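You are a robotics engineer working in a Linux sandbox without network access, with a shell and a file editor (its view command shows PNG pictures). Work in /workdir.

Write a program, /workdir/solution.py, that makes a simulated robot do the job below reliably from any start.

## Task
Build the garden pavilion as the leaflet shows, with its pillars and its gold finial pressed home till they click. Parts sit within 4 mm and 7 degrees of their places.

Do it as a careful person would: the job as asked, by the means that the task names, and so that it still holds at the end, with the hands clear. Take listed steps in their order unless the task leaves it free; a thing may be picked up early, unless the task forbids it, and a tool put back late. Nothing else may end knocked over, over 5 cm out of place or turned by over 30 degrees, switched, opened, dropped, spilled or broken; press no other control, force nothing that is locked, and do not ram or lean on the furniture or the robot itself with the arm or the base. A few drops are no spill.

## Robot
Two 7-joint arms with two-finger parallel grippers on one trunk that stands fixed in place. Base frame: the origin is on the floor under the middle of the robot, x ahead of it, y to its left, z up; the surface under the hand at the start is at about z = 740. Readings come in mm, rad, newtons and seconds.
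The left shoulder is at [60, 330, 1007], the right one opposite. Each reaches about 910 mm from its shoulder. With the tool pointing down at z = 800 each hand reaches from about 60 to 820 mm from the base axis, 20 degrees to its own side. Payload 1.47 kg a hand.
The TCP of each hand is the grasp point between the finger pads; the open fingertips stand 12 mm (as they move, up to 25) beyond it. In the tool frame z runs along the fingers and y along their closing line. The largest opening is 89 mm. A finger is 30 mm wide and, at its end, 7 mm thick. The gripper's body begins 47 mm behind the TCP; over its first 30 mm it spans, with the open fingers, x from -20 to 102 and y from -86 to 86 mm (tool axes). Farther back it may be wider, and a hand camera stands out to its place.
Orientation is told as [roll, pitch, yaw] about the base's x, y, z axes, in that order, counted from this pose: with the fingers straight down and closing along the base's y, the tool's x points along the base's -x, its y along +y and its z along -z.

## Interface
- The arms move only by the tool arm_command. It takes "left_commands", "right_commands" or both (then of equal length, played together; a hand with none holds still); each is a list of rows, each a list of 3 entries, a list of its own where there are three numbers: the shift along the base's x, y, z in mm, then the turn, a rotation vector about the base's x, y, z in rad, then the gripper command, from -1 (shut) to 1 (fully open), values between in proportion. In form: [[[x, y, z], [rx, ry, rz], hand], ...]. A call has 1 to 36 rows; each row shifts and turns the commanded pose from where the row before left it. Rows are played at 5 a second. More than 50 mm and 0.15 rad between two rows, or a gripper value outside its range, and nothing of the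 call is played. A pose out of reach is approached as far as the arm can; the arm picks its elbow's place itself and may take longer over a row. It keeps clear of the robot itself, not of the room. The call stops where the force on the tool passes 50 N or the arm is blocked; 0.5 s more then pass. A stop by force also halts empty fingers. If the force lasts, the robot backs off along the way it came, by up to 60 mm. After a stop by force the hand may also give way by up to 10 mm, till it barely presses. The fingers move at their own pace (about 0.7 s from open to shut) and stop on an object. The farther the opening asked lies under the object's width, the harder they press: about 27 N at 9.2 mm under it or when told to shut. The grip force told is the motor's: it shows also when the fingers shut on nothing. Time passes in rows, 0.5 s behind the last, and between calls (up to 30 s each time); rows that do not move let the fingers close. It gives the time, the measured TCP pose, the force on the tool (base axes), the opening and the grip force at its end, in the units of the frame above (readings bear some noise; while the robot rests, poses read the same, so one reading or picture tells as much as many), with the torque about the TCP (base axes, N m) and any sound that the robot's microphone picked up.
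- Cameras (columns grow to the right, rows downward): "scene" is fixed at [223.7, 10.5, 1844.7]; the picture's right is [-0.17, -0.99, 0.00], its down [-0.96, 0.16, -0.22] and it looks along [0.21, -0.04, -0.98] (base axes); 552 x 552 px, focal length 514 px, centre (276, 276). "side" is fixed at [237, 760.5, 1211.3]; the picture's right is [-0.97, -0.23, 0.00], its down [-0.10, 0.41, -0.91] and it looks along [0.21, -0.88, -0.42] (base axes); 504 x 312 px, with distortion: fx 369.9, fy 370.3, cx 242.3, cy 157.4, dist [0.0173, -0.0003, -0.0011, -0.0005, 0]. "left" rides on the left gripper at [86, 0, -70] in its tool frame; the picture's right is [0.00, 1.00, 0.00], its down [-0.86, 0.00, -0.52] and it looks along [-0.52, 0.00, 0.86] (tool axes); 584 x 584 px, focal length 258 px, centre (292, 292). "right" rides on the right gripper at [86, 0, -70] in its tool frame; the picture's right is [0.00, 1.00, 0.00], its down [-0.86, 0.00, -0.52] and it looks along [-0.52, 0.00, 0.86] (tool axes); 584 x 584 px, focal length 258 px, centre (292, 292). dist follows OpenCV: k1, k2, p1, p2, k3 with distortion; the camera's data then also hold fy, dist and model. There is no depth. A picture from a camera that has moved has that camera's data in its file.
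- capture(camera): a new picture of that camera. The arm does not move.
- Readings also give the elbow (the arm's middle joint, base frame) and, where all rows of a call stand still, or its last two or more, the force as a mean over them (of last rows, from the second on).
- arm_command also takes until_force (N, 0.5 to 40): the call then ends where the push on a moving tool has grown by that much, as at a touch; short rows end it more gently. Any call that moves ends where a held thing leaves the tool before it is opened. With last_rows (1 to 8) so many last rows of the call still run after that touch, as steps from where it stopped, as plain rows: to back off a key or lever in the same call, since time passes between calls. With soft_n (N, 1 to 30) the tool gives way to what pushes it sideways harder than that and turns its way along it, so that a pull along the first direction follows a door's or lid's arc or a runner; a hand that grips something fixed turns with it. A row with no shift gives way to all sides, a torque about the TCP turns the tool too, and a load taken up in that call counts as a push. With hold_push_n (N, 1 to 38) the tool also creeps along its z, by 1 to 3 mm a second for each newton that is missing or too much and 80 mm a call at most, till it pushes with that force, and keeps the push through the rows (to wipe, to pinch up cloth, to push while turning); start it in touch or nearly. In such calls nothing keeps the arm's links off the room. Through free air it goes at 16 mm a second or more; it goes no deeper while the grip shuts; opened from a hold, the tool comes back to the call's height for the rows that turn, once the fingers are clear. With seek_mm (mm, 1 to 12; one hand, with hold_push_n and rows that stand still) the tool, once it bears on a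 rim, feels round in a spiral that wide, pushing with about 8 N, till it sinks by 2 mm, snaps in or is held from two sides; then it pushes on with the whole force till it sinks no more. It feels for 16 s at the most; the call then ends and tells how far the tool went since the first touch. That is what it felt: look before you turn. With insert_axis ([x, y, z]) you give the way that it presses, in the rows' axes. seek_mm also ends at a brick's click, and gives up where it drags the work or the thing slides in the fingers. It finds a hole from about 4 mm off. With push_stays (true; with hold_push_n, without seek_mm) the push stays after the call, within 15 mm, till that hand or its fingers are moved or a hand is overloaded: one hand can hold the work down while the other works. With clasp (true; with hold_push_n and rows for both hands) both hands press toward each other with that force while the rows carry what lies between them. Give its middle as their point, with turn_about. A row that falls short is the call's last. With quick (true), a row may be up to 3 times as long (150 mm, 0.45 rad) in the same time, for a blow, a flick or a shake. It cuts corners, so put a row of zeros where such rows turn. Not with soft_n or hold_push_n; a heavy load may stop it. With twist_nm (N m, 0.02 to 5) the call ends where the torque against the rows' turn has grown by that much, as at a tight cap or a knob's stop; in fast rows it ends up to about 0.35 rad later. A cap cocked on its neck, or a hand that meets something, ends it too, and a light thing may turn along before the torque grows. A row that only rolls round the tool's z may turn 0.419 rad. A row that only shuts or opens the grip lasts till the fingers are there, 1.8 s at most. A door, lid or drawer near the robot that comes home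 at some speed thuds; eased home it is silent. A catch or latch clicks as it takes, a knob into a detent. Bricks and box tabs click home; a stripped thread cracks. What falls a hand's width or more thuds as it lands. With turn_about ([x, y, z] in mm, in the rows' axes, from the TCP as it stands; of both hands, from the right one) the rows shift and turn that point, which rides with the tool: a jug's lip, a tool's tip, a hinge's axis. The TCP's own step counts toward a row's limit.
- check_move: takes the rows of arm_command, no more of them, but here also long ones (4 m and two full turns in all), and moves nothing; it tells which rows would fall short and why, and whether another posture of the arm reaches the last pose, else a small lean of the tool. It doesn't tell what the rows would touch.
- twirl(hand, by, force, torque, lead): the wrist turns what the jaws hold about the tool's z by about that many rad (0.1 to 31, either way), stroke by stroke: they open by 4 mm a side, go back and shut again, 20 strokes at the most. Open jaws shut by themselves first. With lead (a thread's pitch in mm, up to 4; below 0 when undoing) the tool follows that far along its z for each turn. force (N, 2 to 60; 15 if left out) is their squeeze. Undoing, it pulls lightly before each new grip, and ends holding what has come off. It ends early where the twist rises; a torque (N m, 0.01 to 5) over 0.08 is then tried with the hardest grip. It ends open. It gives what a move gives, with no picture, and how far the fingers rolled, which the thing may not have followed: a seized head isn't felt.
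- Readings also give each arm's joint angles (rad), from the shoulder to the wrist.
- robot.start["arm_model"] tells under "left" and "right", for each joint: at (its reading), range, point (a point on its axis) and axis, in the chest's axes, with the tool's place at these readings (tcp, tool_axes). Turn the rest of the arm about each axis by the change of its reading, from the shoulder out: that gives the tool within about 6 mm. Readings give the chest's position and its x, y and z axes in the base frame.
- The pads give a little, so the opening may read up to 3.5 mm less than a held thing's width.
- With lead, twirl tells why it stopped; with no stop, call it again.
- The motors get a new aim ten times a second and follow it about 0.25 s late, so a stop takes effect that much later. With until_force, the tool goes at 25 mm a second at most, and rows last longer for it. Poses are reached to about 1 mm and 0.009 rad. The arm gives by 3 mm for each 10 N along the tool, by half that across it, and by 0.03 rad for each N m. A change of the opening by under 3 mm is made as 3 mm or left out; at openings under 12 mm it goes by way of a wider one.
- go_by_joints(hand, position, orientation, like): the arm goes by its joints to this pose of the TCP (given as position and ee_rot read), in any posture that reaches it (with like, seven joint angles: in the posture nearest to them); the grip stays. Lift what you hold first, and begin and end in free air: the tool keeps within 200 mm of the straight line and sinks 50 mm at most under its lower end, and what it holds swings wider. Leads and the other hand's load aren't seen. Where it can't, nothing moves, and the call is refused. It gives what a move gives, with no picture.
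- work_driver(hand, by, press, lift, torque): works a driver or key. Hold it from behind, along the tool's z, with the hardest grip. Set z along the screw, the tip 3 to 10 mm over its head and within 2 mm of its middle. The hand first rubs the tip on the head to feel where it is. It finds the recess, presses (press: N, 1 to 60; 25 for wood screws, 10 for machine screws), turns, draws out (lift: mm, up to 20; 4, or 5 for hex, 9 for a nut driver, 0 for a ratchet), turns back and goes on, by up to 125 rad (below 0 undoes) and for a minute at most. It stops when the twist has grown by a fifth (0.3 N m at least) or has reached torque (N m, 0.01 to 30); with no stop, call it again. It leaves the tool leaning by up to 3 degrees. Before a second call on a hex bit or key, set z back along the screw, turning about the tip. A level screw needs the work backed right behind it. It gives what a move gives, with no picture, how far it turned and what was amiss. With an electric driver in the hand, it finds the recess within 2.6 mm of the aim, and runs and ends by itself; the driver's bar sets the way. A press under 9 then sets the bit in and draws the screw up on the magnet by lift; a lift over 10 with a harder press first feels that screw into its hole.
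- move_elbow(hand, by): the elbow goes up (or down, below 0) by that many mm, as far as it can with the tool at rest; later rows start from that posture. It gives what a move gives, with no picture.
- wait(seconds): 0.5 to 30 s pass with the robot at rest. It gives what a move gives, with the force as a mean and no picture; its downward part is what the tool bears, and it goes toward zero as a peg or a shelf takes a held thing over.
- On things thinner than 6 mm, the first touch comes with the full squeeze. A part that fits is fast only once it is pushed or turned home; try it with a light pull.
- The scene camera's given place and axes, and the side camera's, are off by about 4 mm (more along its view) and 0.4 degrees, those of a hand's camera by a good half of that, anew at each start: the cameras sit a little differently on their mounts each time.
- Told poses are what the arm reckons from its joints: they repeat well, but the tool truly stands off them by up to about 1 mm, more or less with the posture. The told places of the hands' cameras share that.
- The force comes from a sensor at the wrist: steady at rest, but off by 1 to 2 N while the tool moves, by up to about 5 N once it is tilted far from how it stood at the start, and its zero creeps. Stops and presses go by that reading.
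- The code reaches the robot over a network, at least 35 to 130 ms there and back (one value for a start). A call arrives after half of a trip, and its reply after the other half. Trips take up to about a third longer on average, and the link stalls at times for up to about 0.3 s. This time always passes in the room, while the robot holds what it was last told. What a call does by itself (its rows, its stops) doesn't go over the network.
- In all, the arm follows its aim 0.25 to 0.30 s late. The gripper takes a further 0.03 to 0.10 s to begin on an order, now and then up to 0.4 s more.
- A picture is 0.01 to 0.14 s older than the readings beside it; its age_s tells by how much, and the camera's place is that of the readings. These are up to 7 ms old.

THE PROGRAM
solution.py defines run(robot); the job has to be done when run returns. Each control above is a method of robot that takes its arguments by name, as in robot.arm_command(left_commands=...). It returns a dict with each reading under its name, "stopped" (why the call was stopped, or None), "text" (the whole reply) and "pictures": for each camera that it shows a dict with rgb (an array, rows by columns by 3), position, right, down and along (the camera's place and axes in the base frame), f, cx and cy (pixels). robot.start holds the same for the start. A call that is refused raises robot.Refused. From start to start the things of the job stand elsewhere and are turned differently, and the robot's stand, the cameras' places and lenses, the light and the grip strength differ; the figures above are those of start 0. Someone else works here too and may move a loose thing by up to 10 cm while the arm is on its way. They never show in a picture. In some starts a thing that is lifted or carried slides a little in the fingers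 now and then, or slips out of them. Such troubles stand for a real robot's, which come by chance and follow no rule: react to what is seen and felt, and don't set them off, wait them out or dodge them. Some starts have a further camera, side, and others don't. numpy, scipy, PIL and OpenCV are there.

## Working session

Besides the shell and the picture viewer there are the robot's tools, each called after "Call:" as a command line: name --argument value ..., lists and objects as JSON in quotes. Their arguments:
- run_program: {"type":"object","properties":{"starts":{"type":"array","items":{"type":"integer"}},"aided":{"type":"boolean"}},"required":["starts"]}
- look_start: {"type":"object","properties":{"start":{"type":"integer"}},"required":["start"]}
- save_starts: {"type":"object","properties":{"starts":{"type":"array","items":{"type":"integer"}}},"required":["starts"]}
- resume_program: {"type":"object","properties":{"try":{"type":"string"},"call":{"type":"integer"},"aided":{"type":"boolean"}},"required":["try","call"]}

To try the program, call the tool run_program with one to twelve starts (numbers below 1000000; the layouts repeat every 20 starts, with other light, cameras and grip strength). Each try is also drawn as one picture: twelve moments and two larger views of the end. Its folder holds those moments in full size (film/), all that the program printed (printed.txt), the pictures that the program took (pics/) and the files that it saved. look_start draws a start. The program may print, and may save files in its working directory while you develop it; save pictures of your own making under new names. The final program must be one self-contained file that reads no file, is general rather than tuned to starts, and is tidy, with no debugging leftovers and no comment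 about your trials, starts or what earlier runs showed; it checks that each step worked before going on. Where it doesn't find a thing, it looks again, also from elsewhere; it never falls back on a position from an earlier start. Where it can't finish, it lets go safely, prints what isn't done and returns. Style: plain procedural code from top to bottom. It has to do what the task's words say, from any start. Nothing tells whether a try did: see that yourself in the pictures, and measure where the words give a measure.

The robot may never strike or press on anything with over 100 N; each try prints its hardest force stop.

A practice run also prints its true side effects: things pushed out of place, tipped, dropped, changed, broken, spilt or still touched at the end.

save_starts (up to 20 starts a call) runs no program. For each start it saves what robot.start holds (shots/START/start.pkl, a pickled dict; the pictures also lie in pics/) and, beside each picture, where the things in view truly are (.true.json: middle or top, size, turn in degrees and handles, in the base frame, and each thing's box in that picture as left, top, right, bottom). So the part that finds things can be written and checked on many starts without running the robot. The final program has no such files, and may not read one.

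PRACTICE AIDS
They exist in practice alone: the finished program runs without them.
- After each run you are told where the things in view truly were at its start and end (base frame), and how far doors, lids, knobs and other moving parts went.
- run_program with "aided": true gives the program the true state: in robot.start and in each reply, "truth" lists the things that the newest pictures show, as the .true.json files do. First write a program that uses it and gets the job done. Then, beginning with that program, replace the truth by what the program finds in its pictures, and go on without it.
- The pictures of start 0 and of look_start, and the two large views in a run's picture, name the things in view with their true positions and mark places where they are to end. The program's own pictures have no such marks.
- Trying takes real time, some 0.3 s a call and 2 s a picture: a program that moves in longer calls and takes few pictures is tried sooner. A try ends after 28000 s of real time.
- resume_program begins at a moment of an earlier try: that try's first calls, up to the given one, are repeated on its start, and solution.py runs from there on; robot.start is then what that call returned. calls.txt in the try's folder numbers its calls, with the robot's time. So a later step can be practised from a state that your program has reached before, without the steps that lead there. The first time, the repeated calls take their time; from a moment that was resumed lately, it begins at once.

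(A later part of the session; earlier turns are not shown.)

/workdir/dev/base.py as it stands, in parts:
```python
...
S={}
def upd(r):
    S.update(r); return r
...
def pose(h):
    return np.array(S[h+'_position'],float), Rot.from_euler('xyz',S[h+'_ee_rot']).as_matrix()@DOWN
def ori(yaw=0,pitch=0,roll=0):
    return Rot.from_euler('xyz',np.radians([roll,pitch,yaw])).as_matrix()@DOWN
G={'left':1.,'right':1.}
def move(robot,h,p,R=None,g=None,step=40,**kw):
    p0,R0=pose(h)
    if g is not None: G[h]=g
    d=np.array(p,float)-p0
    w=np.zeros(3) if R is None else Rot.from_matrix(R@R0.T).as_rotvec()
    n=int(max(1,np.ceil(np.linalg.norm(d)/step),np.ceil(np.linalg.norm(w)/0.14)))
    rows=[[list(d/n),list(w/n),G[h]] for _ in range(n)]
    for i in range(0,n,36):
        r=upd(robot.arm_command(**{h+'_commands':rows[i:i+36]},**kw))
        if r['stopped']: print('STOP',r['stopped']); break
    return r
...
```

View /tmp/a.png

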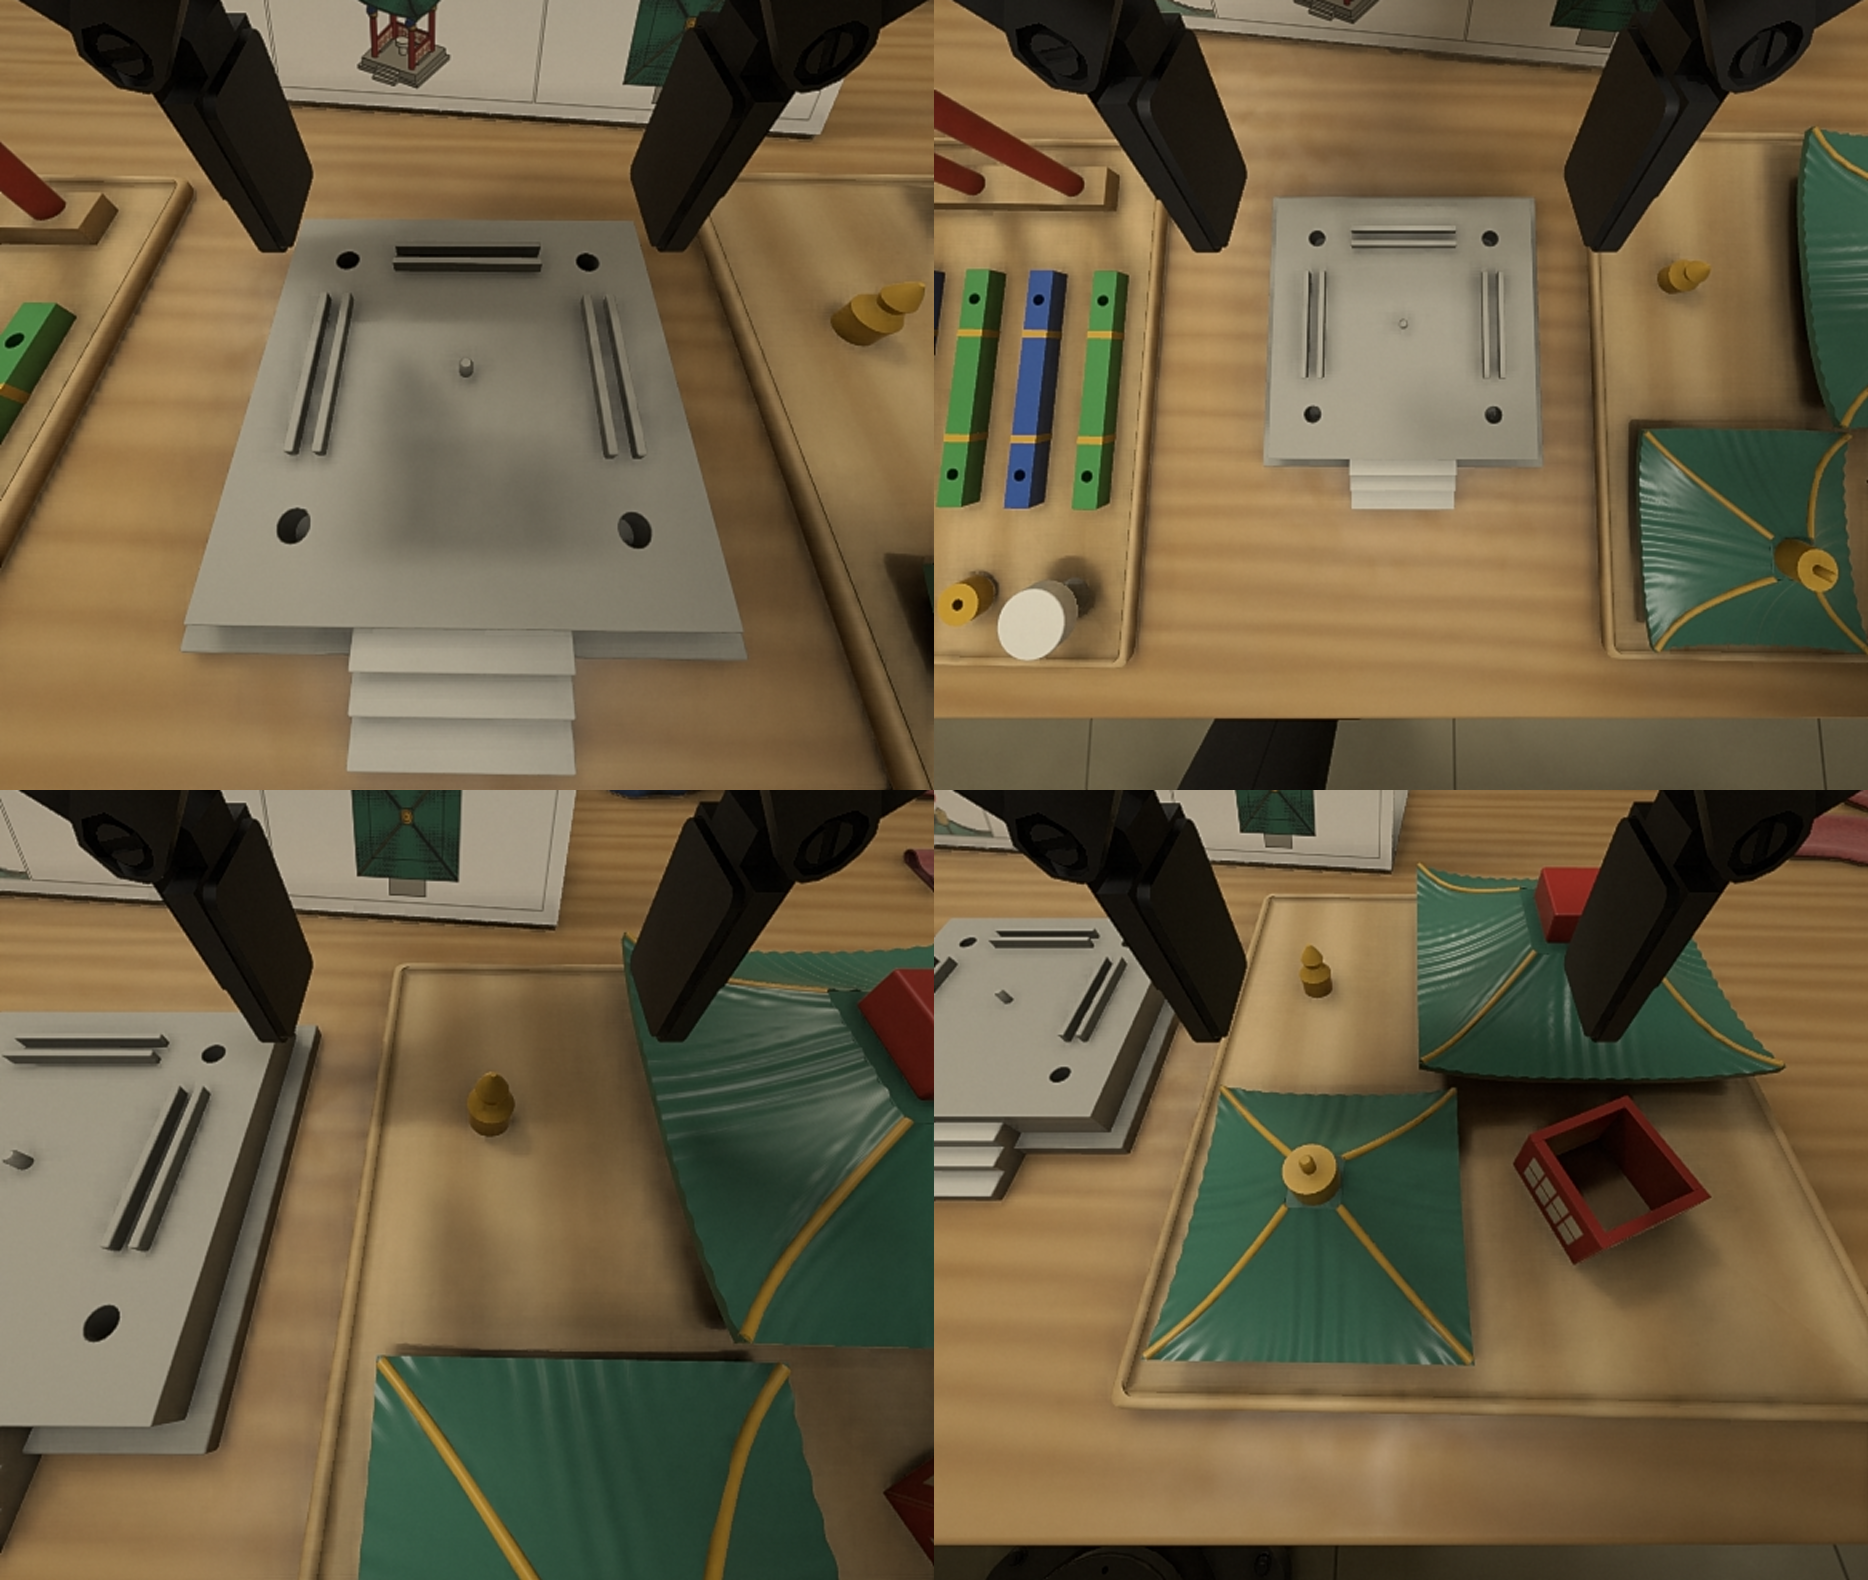

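View /tmp/b.png

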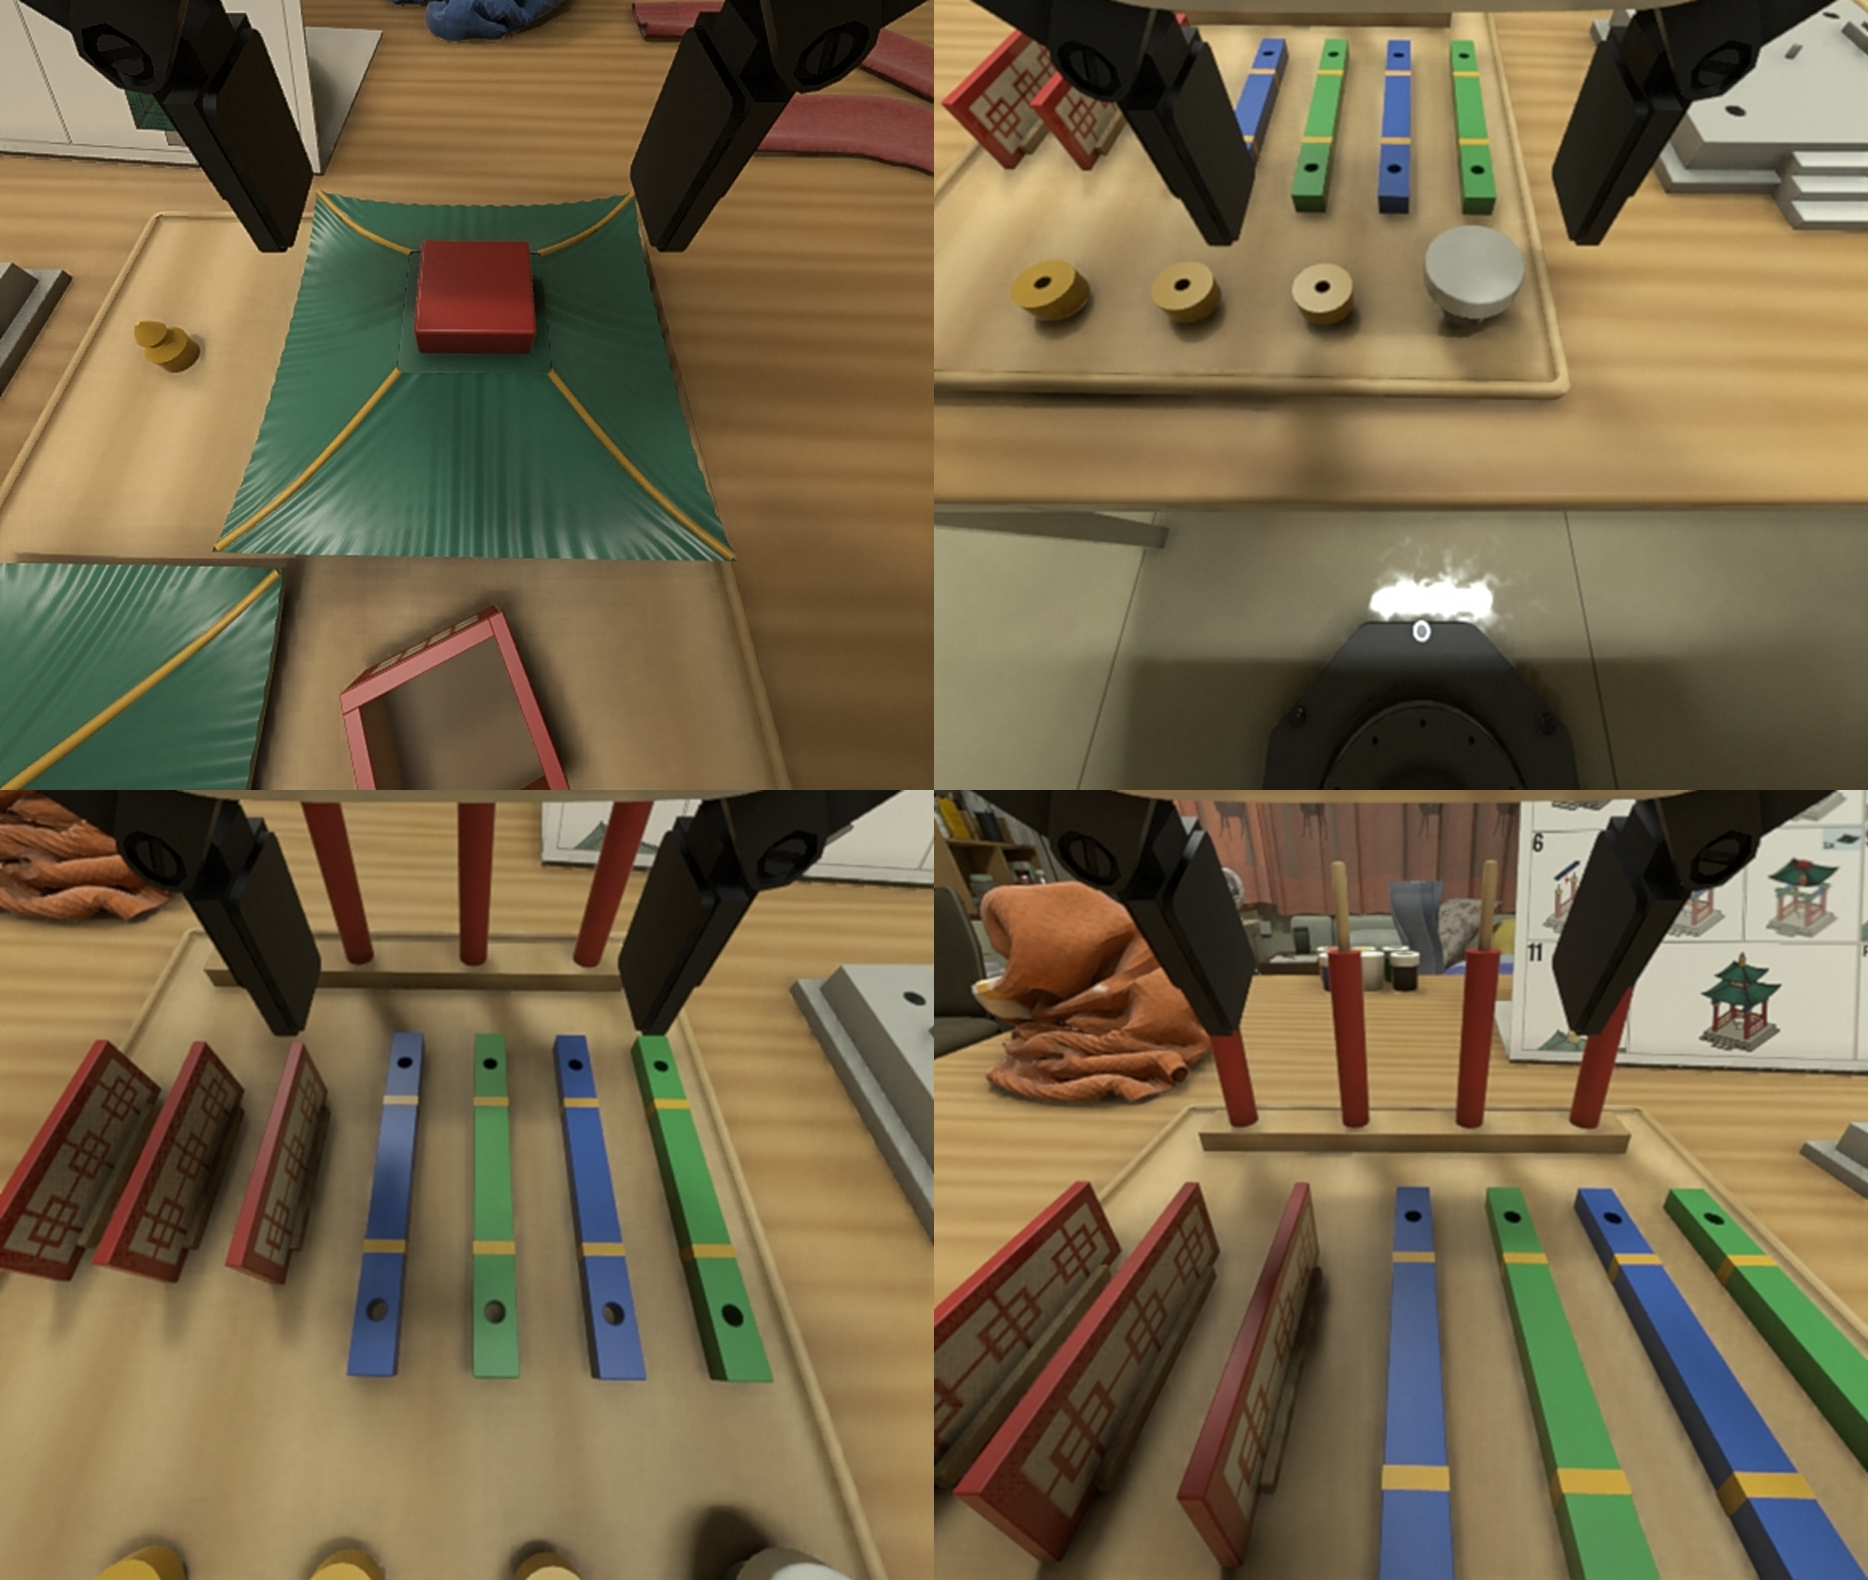

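```bash
cd /workdir; cat dev/base.py > solution.py; cat >> solution.py <<'E'
import time
def run(robot):
    upd(robot.start)
    PICS=[]
    def snap(h,tag):
        r=robot.capture(camera=h); p=r['pictures'][h]; p['hand']=h;p['tag']=tag;p['S']={k:v for k,v in S.items() if k not in('pictures','truth')};PICS.append(p); return r
    def row(h,d,n=1,w=(0,0,0)):
        r=upd(robot.arm_command(**{h+'_commands':[[list(d),list(w),G[h]]]*n})); print('row',d,w,n,r['clock'],r[h+'_position'],r[h+'_ee_rot'],r[h+'_contact_force']); return r
    t=time.time()
    r=move(robot,'left',[400,330,950],ori()); print(r['left_position'],r['left_ee_rot'])
    row('left',(0,0,0));row('left',(0,0,0),3)
    r=upd(robot.wait(seconds=1));print(r['left_position'])
    for i in range(4): row('left',(0.3,0,0))
    for i in range(4): row('left',(-0.3,0,0))
    for i in range(3): row('left',(0,0.3,0))
    for i in range(3): row('left',(0,-0.3,0))
    row('left',(0,0,-10),3);row('left',(0,0,0));row('left',(0,0,10),3);row('left',(0,0,-2),15);row('left',(0,0,30));row('left',(30,0,0),2);row('left',(0,0,0));row('left',(-30,0,0),2)
    for i in range(3): row('left',(0,0,0),1,(0,0.002,0))
    for i in range(3): row('left',(0,0,0),1,(0,0,0.002))
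    print(time.time()-t)
    r=robot.check_move(left_commands=[[[0,0,0],[0,0,1.5],1],[[0,0,0],[0,0,1.5],1],[[200,-300,-100],[0,0,0],1],[[0,-300,0],[0,0,0],1]]); print({k:v for k,v in r.items() if k not in('truth',)})
    # gripper views
    move(robot,'left',[450,100,1000],ori(90)); print(S['left_joint angles'],S['left_ee_rot'])
    move(robot,'left',[450,100,1000],ori(0)); 
    move(robot,'right',[450,-150,1000],ori(90)); print(S['right_joint angles'],S['right_ee_rot'])
    move(robot,'right',[450,-60,1075],ori(90,-59)); print(S['right_joint angles'],S['right_ee_rot'],S['right_position'])
    snap('right','grip')
    for g in (0,-0.6,-1):
        G['left']=g; row('left',(0,0,0),4); print(S['left_opening']); snap('right','grip')
    move(robot,'left',[450,100,1000],ori(90)); snap('right','grip')
    move(robot,'left',[450,200,1000],ori(90)); 
    for g in (-1,-0.6,0,1):
        G['left']=g; row('left',(0,0,0),4); print(S['left_opening']); snap('right','grip')
    move(robot,'left',[400,330,1050],ori(90))
    move(robot,'right',[450,-150,1000],ori(90))
    for h,c in (('right',[538,-183,0]),):
        for yaw,pitch,z,back in [(0,0,840,30),(45,20,830,10),(90,0,830,30),(135,25,880,10),(180,0,840,30),(180,30,820,0),(225,0,860,30),(270,0,830,30),(270,25,830,0),(180,-15,860,0)]:
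            a=np.radians(yaw)
            move(robot,h,np.array(c)+[back*np.cos(a),back*np.sin(a),z],ori(yaw,pitch)); print(yaw,pitch,S[h+'_position'],S[h+'_ee_rot'],S[h+'_joint angles'])
            row(h,(0,0,0));snap(h,'terrace')
    for tag,c,z in [('sroof',[423,-369],850),('finial',[555,-348],835),('lroof',[563,-491],860),('storey',[434,-485],850)]:
        for yaw,pitch in ([(270,0),(180,20),(90,-15),(0,0)] if tag in('sroof','lroof') else [(0,0),(90,-15),(180,20),(270,0)]):
            a=np.radians(yaw)
            move(robot,'right',[c[0]+10*np.cos(a),c[1]+10*np.sin(a),z],ori(yaw,pitch));print(tag,yaw,pitch,S['right_ee_rot'],S['right_joint angles']);snap('right',tag)
    move(robot,'right',[400,-450,1000],ori(90))
    h='left'
    for tag,c,z in [('table',[386,20],815),('beam',[470,60],830),('rail',[470,185],830),('pillar',[620,110],920)]:
        move(robot,h,[*pose(h)[0][:2],930]);move(robot,h,[*c,930])
        for yaw,pitch in ([(0,0),(90,-15),(180,20),(270,0)] if tag in('table','rail') else [(270,0),(180,20),(90,-15),(0,0)]):
            move(robot,h,[c[0],c[1],z],ori(yaw,pitch));print(tag,yaw,pitch,S['left_ee_rot'],S['left_joint angles']);snap(h,tag)
    move(robot,h,[500,100,940],ori(0));move(robot,h,[550,110,860],ori(0,-30));snap(h,'pillar');move(robot,h,[500,100,940],ori(0))
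    for yaw,pitch,z in [(0,0,860),(90,10,860),(135,25,850),(180,20,840),(240,0,860),(280,-15,860)]:
        move(robot,h,[500,-140,z],ori(yaw,pitch));print(yaw,pitch,S['left_position'],S['left_ee_rot'],S['left_joint angles']);snap(h,'terrace')
    pickle.dump(PICS,open('pics.pkl','wb'))
    print(time.time()-t)
E
```

```text
(no output)
```

Call:
run_program --starts '[0]'

```text
start 0: the program ran to its end; ended at 221 s after 176 calls; force stops 0; side effects: none; picture: runs/003_start0/film.png
truly, at the start (base frame, mm): stone terrace middle [526.0, -183.0, 755.0], turned -90.0 degrees; tiny round table middle [386.0, 6.0, 760.0], turned -91.0 degrees; gold capital middle [461.0, 303.0, 746.0], turned -139.0 degrees; gold capital middle [388.0, 164.0, 752.0], turned -91.0 degrees; gold capital middle [388.0, 112.0, 752.0], turned -91.0 degrees; gold capital middle [387.0, 60.0, 752.0], turned -91.0 degrees; lattice railing middle [507.0, 223.0, 763.0], turned -1.0 degrees; lattice railing middle [507.0, 185.0, 763.0], turned -1.0 degrees; lattice railing middle [506.0, 147.0, 763.0], turned -1.0 degrees; blue beam middle [505.0, 109.0, 751.0], turned -1.0 degrees; blue beam middle [504.0, 33.0, 751.0], turned -1.0 degrees; green beam middle [505.0, 71.0, 751.0], turned -1.0 degrees; green beam middle [503.0, -5.0, 751.0], turned -1.0 degrees; large roof middle [563.0, -491.0, 778.0], turned -91.0 degrees; window storey middle [434.0, -485.0, 761.0], turned -157.0 degrees; small roof middle [423.0, -369.0, 776.0], turned -91.0 degrees
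truly, at the end (base frame, mm): stone terrace middle [526.0, -183.0, 755.0], turned -90.0 degrees; tiny round table middle [386.0, 6.0, 760.0], turned -91.0 degrees; gold capital middle [461.0, 303.0, 746.0], turned -139.0 degrees; gold capital middle [388.0, 164.0, 752.0], turned -91.0 degrees; gold capital middle [388.0, 112.0, 752.0], turned -91.0 degrees; gold capital middle [387.0, 60.0, 752.0], turned -91.0 degrees; lattice railing middle [507.0, 223.0, 763.0], turned -1.0 degrees; lattice railing middle [507.0, 185.0, 763.0], turned -1.0 degrees; lattice railing middle [506.0, 147.0, 763.0], turned -1.0 degrees; blue beam middle [505.0, 109.0, 751.0], turned -1.0 degrees; blue beam middle [504.0, 33.0, 751.0], turned -1.0 degrees; green beam middle [505.0, 71.0, 751.0], turned -1.0 degrees; green beam middle [503.0, -5.0, 751.0], turned -1.0 degrees; large roof middle [563.0, -491.0, 778.0], turned -91.0 degrees; window storey middle [434.0, -485.0, 761.0], turned -157.0 degrees; small roof middle [423.0, -369.0, 776.0], turned -91.0 degrees
.002, -0.267, 1.572] [-2.601, -0.73, 1.984, 1.81, 0.92, 1.33, 0.63]
lroof 0 0 [0.004, 0.0, 0.0] [-2.37, -0.993, 1.721, 1.84, 1.037, 1.304, 2.194]
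storey 0 0 [-0.003, 0.002, 0.002] [-2.018, -0.923, 1.496, 2.327, 1.025, 1.19, 2.019]
storey 90 -15 [0.002, -0.264, 1.571] [-2.197, -0.44, 1.653, 2.304, 0.75, 1.107, 0.55]
storey 180 20 [-0.002, 0.348, 3.138] [-1.319, -0.302, 0.953, 2.688, 0.925, 0.461, -1.155]
storey 270 0 [-0.002, -0.002, -1.572] [-1.339, -0.026, 0.923, 2.433, 0.03, 0.726, -2.005]
table 0 0 [0.0, 0.002, -0.002] [0.848, 0.182, -0.089, 2.306, 0.028, 0.656, -2.405]
table 90 -15 [-0.009, -0.26, 1.578] [1.121, 0.302, -0.298, 2.121, -0.117, 0.923, -0.658]
table 180 20 [0.0, 0.344, 3.136] [1.358, 0.117, -0.555, 2.496, -0.557, 0.354, 1.314]
table 270 0 [0.003, 0.0, -1.567] [1.349, 0.213, -0.588, 2.307, 0.19, 0.661, 2.196]
beam 270 0 [-0.002, 0.005, -1.569] [1.229, 0.332, -0.668, 2.129, 0.29, 0.775, 1.948]
beam 180 20 [0.002, 0.346, -3.14] [1.192, 0.182, -0.578, 2.396, -0.325, 0.328, 0.932]
beam 90 -15 [0.001, -0.26, 1.571] [0.895, 0.37, -0.251, 1.976, -0.138, 0.972, -0.831]
beam 0 0 [-0.003, -0.002, -0.003] [0.543, 0.258, 0.038, 2.142, -0.012, 0.738, -2.555]
rail 0 0 [0.007, -0.004, -0.002] [0.391, 0.103, -0.049, 2.354, -0.003, 0.684, -2.796]
rail 90 -15 [-0.005, -0.26, 1.576] [0.663, 0.175, -0.229, 2.257, -0.267, 0.841, -0.941]
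rail 180 20 [0.0, 0.351, 3.136] [0.618, -0.003, -0.304, 2.62, -0.513, 0.218, 0.794]
rail 270 0 [-0.002, -0.002, -1.567] [0.611, 0.108, -0.271, 2.349, 0.047, 0.691, 1.88]
pillar 270 0 [0.0, 0.0, -1.571] [0.623, 0.503, -0.318, 1.52, 0.168, 1.147, 1.845]
pillar 180 20 [0.002, 0.349, 3.14] [0.531, 0.286, -0.136, 1.936, -0.168, 0.607, 0.529]
pillar 90 -15 [0.002, -0.262, 1.572] [0.386, 0.592, 0.11, 1.353, -0.3, 1.339, -0.998]
pillar 0 0 [-0.005, 0.0, -0.002] [0.03, 0.52, 0.442, 1.522, -0.229, 1.15, -2.63]
0 0 [500.7, -139.4, 860.5] [-0.006, 0.003, -0.002] [0.478, 0.754, 0.489, 1.347, -0.358, 1.126, -2.135]
90 10 [498.4, -140.0, 859.8] [0.007, 0.173, 1.576] [0.565, 0.621, 0.278, 1.55, -0.044, 0.873, -0.757]
135 25 [500.0, -140.1, 850.9] [0.003, 0.438, 2.356] [0.808, 0.48, 0.01, 1.922, -0.049, 0.302, 0.073]
180 20 [500.0, -139.9, 840.1] [-0.005, 0.351, -3.142] [1.227, 0.623, -0.407, 1.696, -0.079, 0.649, 0.976]
240 0 [500.0, -140.1, 859.8] [-0.003, -0.005, -2.096] [1.107, 0.744, -0.421, 1.346, 0.318, 1.121, 1.691]
280 -15 [499.8, -139.3, 859.1] [0.0, -0.257, -1.393] [1.162, 0.606, -0.468, 1.646, 0.574, 0.803, 2.171]
174.16413044929504
```

```bash
cd /workdir; head -56 runs/003_start0/printed.txt | cut -c1-900;  python3 -c "
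import pickle,cv2,numpy as np
P=pickle.load(open('runs/003_start0/pics.pkl','rb'))
m=[(255*(p['rgb'][::-1,::-1,::-1][90:]/255.)**0.6).astype('uint8') for p in P[:9]]
cv2.imwrite('/tmp/a.png',np.vstack([np.hstack([m[0],m[3],m[4]]),np.hstack(m[6:9])]))
"
```

```text
[400.4, 330.3, 949.9] [0.0, 0.0, 0.002]
row (0, 0, 0) (0, 0, 0) 1 2.8 [400.4, 330.2, 949.9] [0.002, 0.0, 0.002] [-0.1, -0.2, 0.1]
row (0, 0, 0) (0, 0, 0) 3 4.1 [400.4, 330.2, 949.9] [0.002, 0.0, 0.002] [0.0, -0.2, 0.2]
[400.4, 330.2, 949.9]
row (0.3, 0, 0) (0, 0, 0) 1 6.5 [400.4, 330.2, 949.9] [0.002, 0.0, 0.002] [0.0, -0.2, 0.1]
row (0.3, 0, 0) (0, 0, 0) 1 7.3 [400.4, 330.2, 949.9] [0.002, 0.0, 0.002] [0.0, -0.3, 0.1]
row (0.3, 0, 0) (0, 0, 0) 1 8.2 [401.3, 330.1, 949.7] [0.002, 0.0, 0.002] [0.0, -0.2, 0.0]
row (0.3, 0, 0) (0, 0, 0) 1 9.0 [401.3, 330.0, 949.8] [0.002, 0.0, 0.002] [0.1, -0.1, 0.2]
row (-0.3, 0, 0) (0, 0, 0) 1 9.9 [401.3, 330.0, 949.8] [0.002, 0.0, 0.002] [0.0, -0.2, 0.1]
row (-0.3, 0, 0) (0, 0, 0) 1 10.7 [401.3, 330.0, 949.8] [0.002, 0.0, 0.002] [-0.1, -0.1, 0.1]
row (-0.3, 0, 0) (0, 0, 0) 1 11.6 [400.4, 330.3, 949.7] [0.002, 0.0, 0.002] [0.1, -0.3, 0.0]
row (-0.3, 0, 0) (0, 0, 0) 1 12.4 [400.4, 330.3, 949.7] [0.002, 0.0, 0.002] [0.1, -0.3, 0.2]
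row (0, 0.3, 0) (0, 0, 0) 1 13.2 [400.4, 330.3, 949.7] [0.002, 0.0, 0.002] [-0.1, -0.2, 0.0]
row (0, 0.3, 0) (0, 0, 0) 1 14.1 [400.4, 330.3, 949.7] [0.002, 0.0, 0.002] [-0.1, -0.2, 0.0]
row (0, 0.3, 0) (0, 0, 0) 1 14.9 [400.6, 331.2, 949.9] [0.002, 0.0, 0.002] [0.0, -0.3, 0.0]
row (0, -0.3, 0) (0, 0, 0) 1 15.8 [400.5, 331.0, 949.8] [0.002, 0.0, 0.002] [-0.1, -0.2, 0.0]
row (0, -0.3, 0) (0, 0, 0) 1 16.6 [400.2, 329.9, 949.7] [0.002, 0.0, 0.002] [0.1, -0.1, 0.0]
row (0, -0.3, 0) (0, 0, 0) 1 17.4 [400.2, 330.0, 949.6] [0.002, 0.0, 0.002] [0.0, -0.2, 0.1]
row (0, 0, -10) (0, 0, 0) 3 18.7 [399.6, 330.3, 919.6] [0.002, 0.002, 0.002] [0.1, -0.1, 0.1]
row (0, 0, 0) (0, 0, 0) 1 19.5 [399.6, 330.1, 919.9] [0.002, 0.0, 0.002] [0.0, -0.1, 0.1]
row (0, 0, 10) (0, 0, 0) 3 20.7 [399.9, 329.9, 949.5] [0.0, -0.002, 0.002] [0.0, -0.2, 0.0]
row (0, 0, -2) (0, 0, 0) 15 24.5 [400.1, 329.7, 919.7] [0.002, 0.0, 0.002] [-0.1, -0.3, 0.2]
row (0, 0, 30) (0, 0, 0) 1 25.3 [400.2, 330.0, 950.4] [0.0, -0.002, 0.002] [0.0, -0.1, 0.0]
row (30, 0, 0) (0, 0, 0) 2 26.4 [460.7, 330.5, 949.6] [0.002, 0.004, 0.001] [0.3, 0.2, -0.1]
row (0, 0, 0) (0, 0, 0) 1 27.2 [460.2, 330.3, 949.5] [0.002, 0.0, 0.002] [0.0, -0.1, 0.2]
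row (-30, 0, 0) (0, 0, 0) 2 28.2 [399.8, 330.0, 949.7] [0.002, -0.004, 0.002] [-0.1, -0.1, 0.1]
row (0, 0, 0) (0, 0.002, 0) 1 29.1 [400.0, 330.0, 949.9] [0.002, 0.0, 0.002] [0.0, -0.2, 0.0]
row (0, 0, 0) (0, 0.002, 0) 1 29.9 [400.0, 330.0, 949.9] [0.002, 0.0, 0.002] [0.0, -0.1, 0.0]
row (0, 0, 0) (0, 0.002, 0) 1 30.7 [400.0, 330.0, 949.9] [0.002, 0.0, 0.002] [0.1, 0.0, -0.1]
row (0, 0, 0) (0, 0, 0.002) 1 31.5 [400.0, 330.0, 949.9] [0.002, 0.0, 0.002] [0.0, 0.0, 0.1]
row (0, 0, 0) (0, 0, 0.002) 1 32.4 [400.0, 330.0, 949.9] [0.002, 0.0, 0.002] [0.1, -0.1, 0.0]
row (0, 0, 0) (0, 0, 0.002) 1 33.2 [400.0, 330.0, 949.9] [0.002, 0.0, 0.002] [0.0, -0.3, 0.0]
21.778042793273926
{'stopped': None, 'text': 'left hand would fall short: row 4 (row 4: the arm is stretched; short by 121.0 mm and 0.0 rad; no clear posture reaches the last pose from here)', 'left hand would fall short': 'row 4 (row 4: the arm is stretched; short by 121.0 mm and 0.0 rad; no clear posture reaches the last pose from here)', 'pictures': {}}
[0.887, -0.08, -0.344, 2.03, -0.023, 1.183, -1.018] [0.002, 0.007, 1.574]
[-0.349, 1.909, 2.58, 1.943, -1.595, 2.611, -3.067] [0.007, -0.003, 1.321]
[-0.351, 1.913, 2.583, 1.948, -1.592, 2.601, -3.063] [0.007, -0.018, 1.319] [462.9, -168.0, 1000.8]
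row (0, 0, 0) (0, 0, 0) 4 45.0 [450.7, 99.3, 1000.1] [-0.007, 0.002, 0.002] [0.0, -0.2, 0.1]
44.4
row (0, 0, 0) (0, 0, 0) 4 46.9 [450.7, 99.3, 1000.1] [-0.007, 0.002, 0.002] [0.1, -0.2, 0.2]
17.2
row (0, 0, 0) (0, 0, 0) 4 48.6 [450.7, 99.3, 1000.1] [-0.007, 0.002, 0.002] [-0.1, -0.2, 0.1]
0.0
row (0, 0, 0) (0, 0, 0) 4 54.6 [449.8, 200.4, 999.8] [0.005, 0.0, 1.569] [0.1, -0.3, 0.2]
0.0
row (0, 0, 0) (0, 0, 0) 4 56.4 [449.8, 200.4, 999.8] [0.005, 0.0, 1.569] [0.1, -0.2, 0.1]
18.0
row (0, 0, 0) (0, 0, 0) 4 58.1 [449.8, 200.4, 999.8] [0.005, 0.0, 1.569] [0.1, -0.1, 0.1]
44.9
row (0, 0, 0) (0, 0, 0) 4 60.0 [449.8, 200.4, 999.8] [0.005, 0.0, 1.569] [0.2, 0.0, 0.1]
88.7
0 0 [567.3, -182.9, 839.7] [0.003, -0.004, -0.002] [-0.763, 1.747, 1.894, 1.869, -1.653, 1.923, -2.077]
row (0, 0, 0) (0, 0, 0) 1 66.6 [567.4, -183.0, 839.7] [0.003, -0.002, -0.002] [0.0, 0.2, 0.2]
45 20 [545.7, -176.0, 830.2] [0.002, 0.347, 0.785] [-0.517, 1.625, 1.826, 1.578, -1.517, 2.159, -2.834]
row (0, 0, 0) (0, 0, 0) 1 69.6 [545.4, -175.6, 830.1] [0.0, 0.347, 0.784] [0.1, 0.4, 0.0]
90 0 [542.3, -168.4, 830.6] [0.028, 0.23, 1.059] [-0.588, 1.681, 1.862, 1.73, -1.588, 2.105, -3.063]
```

View /tmp/a.png

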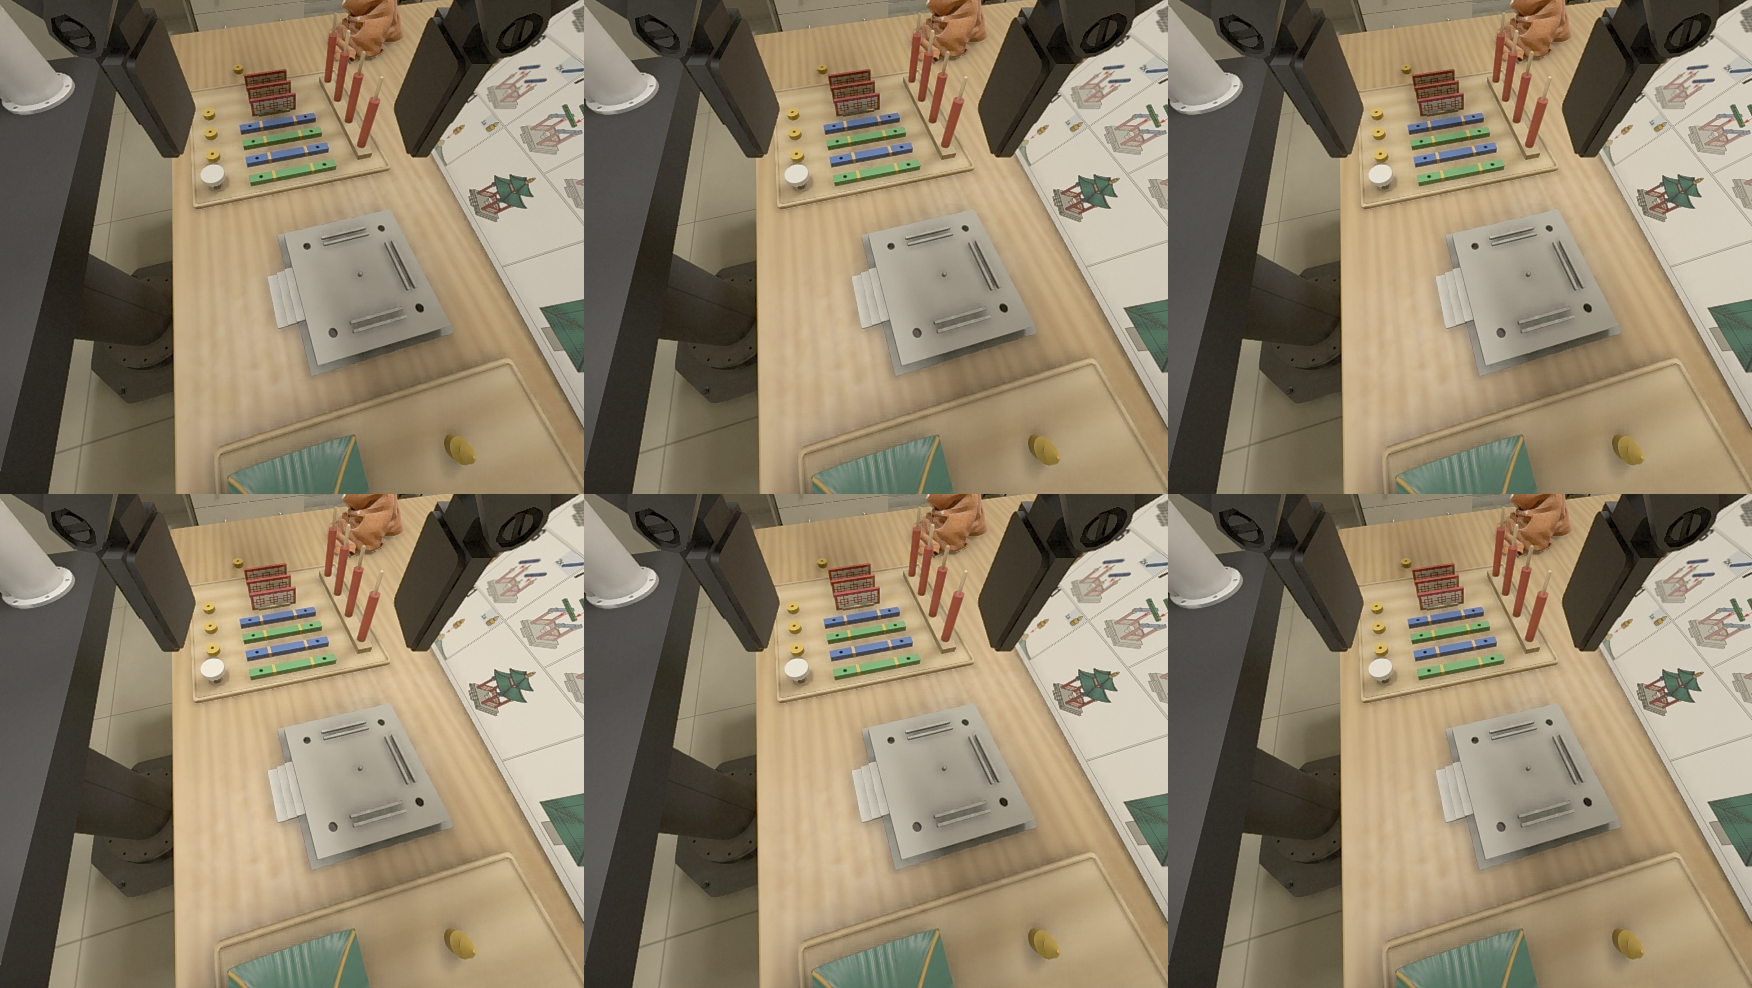

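```bash
cd /workdir; python3 - <<'E'
s=open('dev/base.py').read()
s=s.replace("    p0,R0=pose(h)\n","    p0,R0=CMD.get(h) or pose(h)\n    CMD[h]=(np.array(p,float),R0 if R is None else R)\n").replace("S={}","S={};CMD={}").replace("print('STOP',r['stopped']); break","print('STOP',r['stopped']); CMD.pop(h); break")
open('dev/base.py','w').write(s)
E
cat dev/base.py > solution.py; cat >> solution.py <<'E'
import time
def run(robot):
    upd(robot.start)
    PICS=[]; L=open('log.txt','w')
    def log(*a): print(*a,file=L,flush=True)
    def snap(h,tag):
        r=robot.capture(camera=h); p=r['pictures'][h]; p['hand']=h;p['tag']=tag;p['S']={k:v for k,v in S.items() if k not in('pictures','truth')};PICS.append(p); return r
    def row(h,d,n=1,w=(0,0,0)):
        r=upd(robot.arm_command(**{h+'_commands':[[list(d),list(w),G[h]]]*n}));return r
    def rep(h,t=''):
        p,R=pose(h);log(t,(p-CMD[h][0]).round(2),Rot.from_matrix(R@CMD[h][1].T).as_rotvec().round(4),S[h+'_joint angles'],S[h+'_opening'],S[h+'_contact_force'])
    move(robot,'right',[450,-150,1000],ori(0))
    move(robot,'left',[450,200,1050],ori(135));move(robot,'left',[450,200,1050],ori(270))
    move(robot,'left',[450,0,1080],ori(270,-45));rep('left')
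    snap('left','grip')
    G['right']=-1;row('right',(0,0,0),4);snap('left','grip')
    move(robot,'right',[450,-150,1000],ori(-180+1)); snap('left','grip')
    move(robot,'right',[450,-190,1000],ori(-90)); 
    for g in (-1,-0.6,0,1):
        G['right']=g; row('right',(0,0,0),4); rep('right'); snap('left','grip')
    move(robot,'left',[450,300,1000],ori(180))
    for g in (0.5,0,-0.5,-0.8,-1):
        G['left']=g; row('left',(0,0,0),4); rep('left'); snap('left','fing')
    h='right';c=[538,-183,0]
    for yaw,pitch,z,back in [(0,0,840,30),(-45,20,830,10),(-90,0,830,30),(-135,25,880,10),(-180,0,840,30),(-180,30,820,0),(-225,0,860,30),(-270,0,830,30),(-270,25,830,0),(-180,-15,860,0)]:
        a=np.radians(yaw)
        move(robot,h,np.array(c)+[back*np.cos(a),back*np.sin(a),z],ori(yaw,pitch)); rep(h,(yaw,pitch))
        row(h,(0,0,0));rep(h);snap(h,'terrace')
    move(robot,h,[538,-183,900],ori(180));rep(h)
    rng=np.random.default_rng(0)
    for mode in range(3):
      for i in range(6):
        d=np.r_[rng.normal(0,.4,2),0]; CMD[h]=(CMD[h][0]+d,CMD[h][1])
        a=[2.5,5,2.5][mode]
        rows=[[list(d+[0,0,a]),[0,0,0],1],[[0,0,-a],[0,0,0],1]]+[[[0,0,0],[0,0,0],1]]*[1,1,0][mode]
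        upd(robot.arm_command(right_commands=rows));rep(h,('hop',mode))
    pickle.dump(PICS,open('pics.pkl','wb'))
E
```

```text
(no output)
```

Call:
run_program --starts '[0]'

```text
start 0: the program ran to its end; ended at 94 s after 78 calls; force stops 0; side effects: none; picture: runs/004_start0/film.png
truly, at the start (base frame, mm): stone terrace middle [526.0, -183.0, 755.0], turned -90.0 degrees; tiny round table middle [386.0, 6.0, 760.0], turned -91.0 degrees; gold capital middle [461.0, 303.0, 746.0], turned -139.0 degrees; gold capital middle [388.0, 164.0, 752.0], turned -91.0 degrees; gold capital middle [388.0, 112.0, 752.0], turned -91.0 degrees; gold capital middle [387.0, 60.0, 752.0], turned -91.0 degrees; lattice railing middle [507.0, 223.0, 763.0], turned -1.0 degrees; lattice railing middle [507.0, 185.0, 763.0], turned -1.0 degrees; lattice railing middle [506.0, 147.0, 763.0], turned -1.0 degrees; blue beam middle [505.0, 109.0, 751.0], turned -1.0 degrees; blue beam middle [504.0, 33.0, 751.0], turned -1.0 degrees; green beam middle [505.0, 71.0, 751.0], turned -1.0 degrees; green beam middle [503.0, -5.0, 751.0], turned -1.0 degrees; large roof middle [563.0, -491.0, 778.0], turned -91.0 degrees; window storey middle [434.0, -485.0, 761.0], turned -157.0 degrees; small roof middle [423.0, -369.0, 776.0], turned -91.0 degrees
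truly, at the end (base frame, mm): stone terrace middle [526.0, -183.0, 755.0], turned -90.0 degrees; tiny round table middle [386.0, 6.0, 760.0], turned -91.0 degrees; gold capital middle [461.0, 303.0, 746.0], turned -139.0 degrees; gold capital middle [388.0, 164.0, 752.0], turned -91.0 degrees; gold capital middle [388.0, 112.0, 752.0], turned -91.0 degrees; gold capital middle [387.0, 60.0, 752.0], turned -91.0 degrees; lattice railing middle [507.0, 223.0, 763.0], turned -1.0 degrees; lattice railing middle [507.0, 185.0, 763.0], turned -1.0 degrees; lattice railing middle [506.0, 147.0, 763.0], turned -1.0 degrees; blue beam middle [505.0, 109.0, 751.0], turned -1.0 degrees; blue beam middle [504.0, 33.0, 751.0], turned -1.0 degrees; green beam middle [505.0, 71.0, 751.0], turned -1.0 degrees; green beam middle [503.0, -5.0, 751.0], turned -1.0 degrees; large roof middle [563.0, -491.0, 778.0], turned -91.0 degrees; window storey middle [434.0, -485.0, 761.0], turned -157.0 degrees; small roof middle [423.0, -369.0, 776.0], turned -91.0 degrees
```

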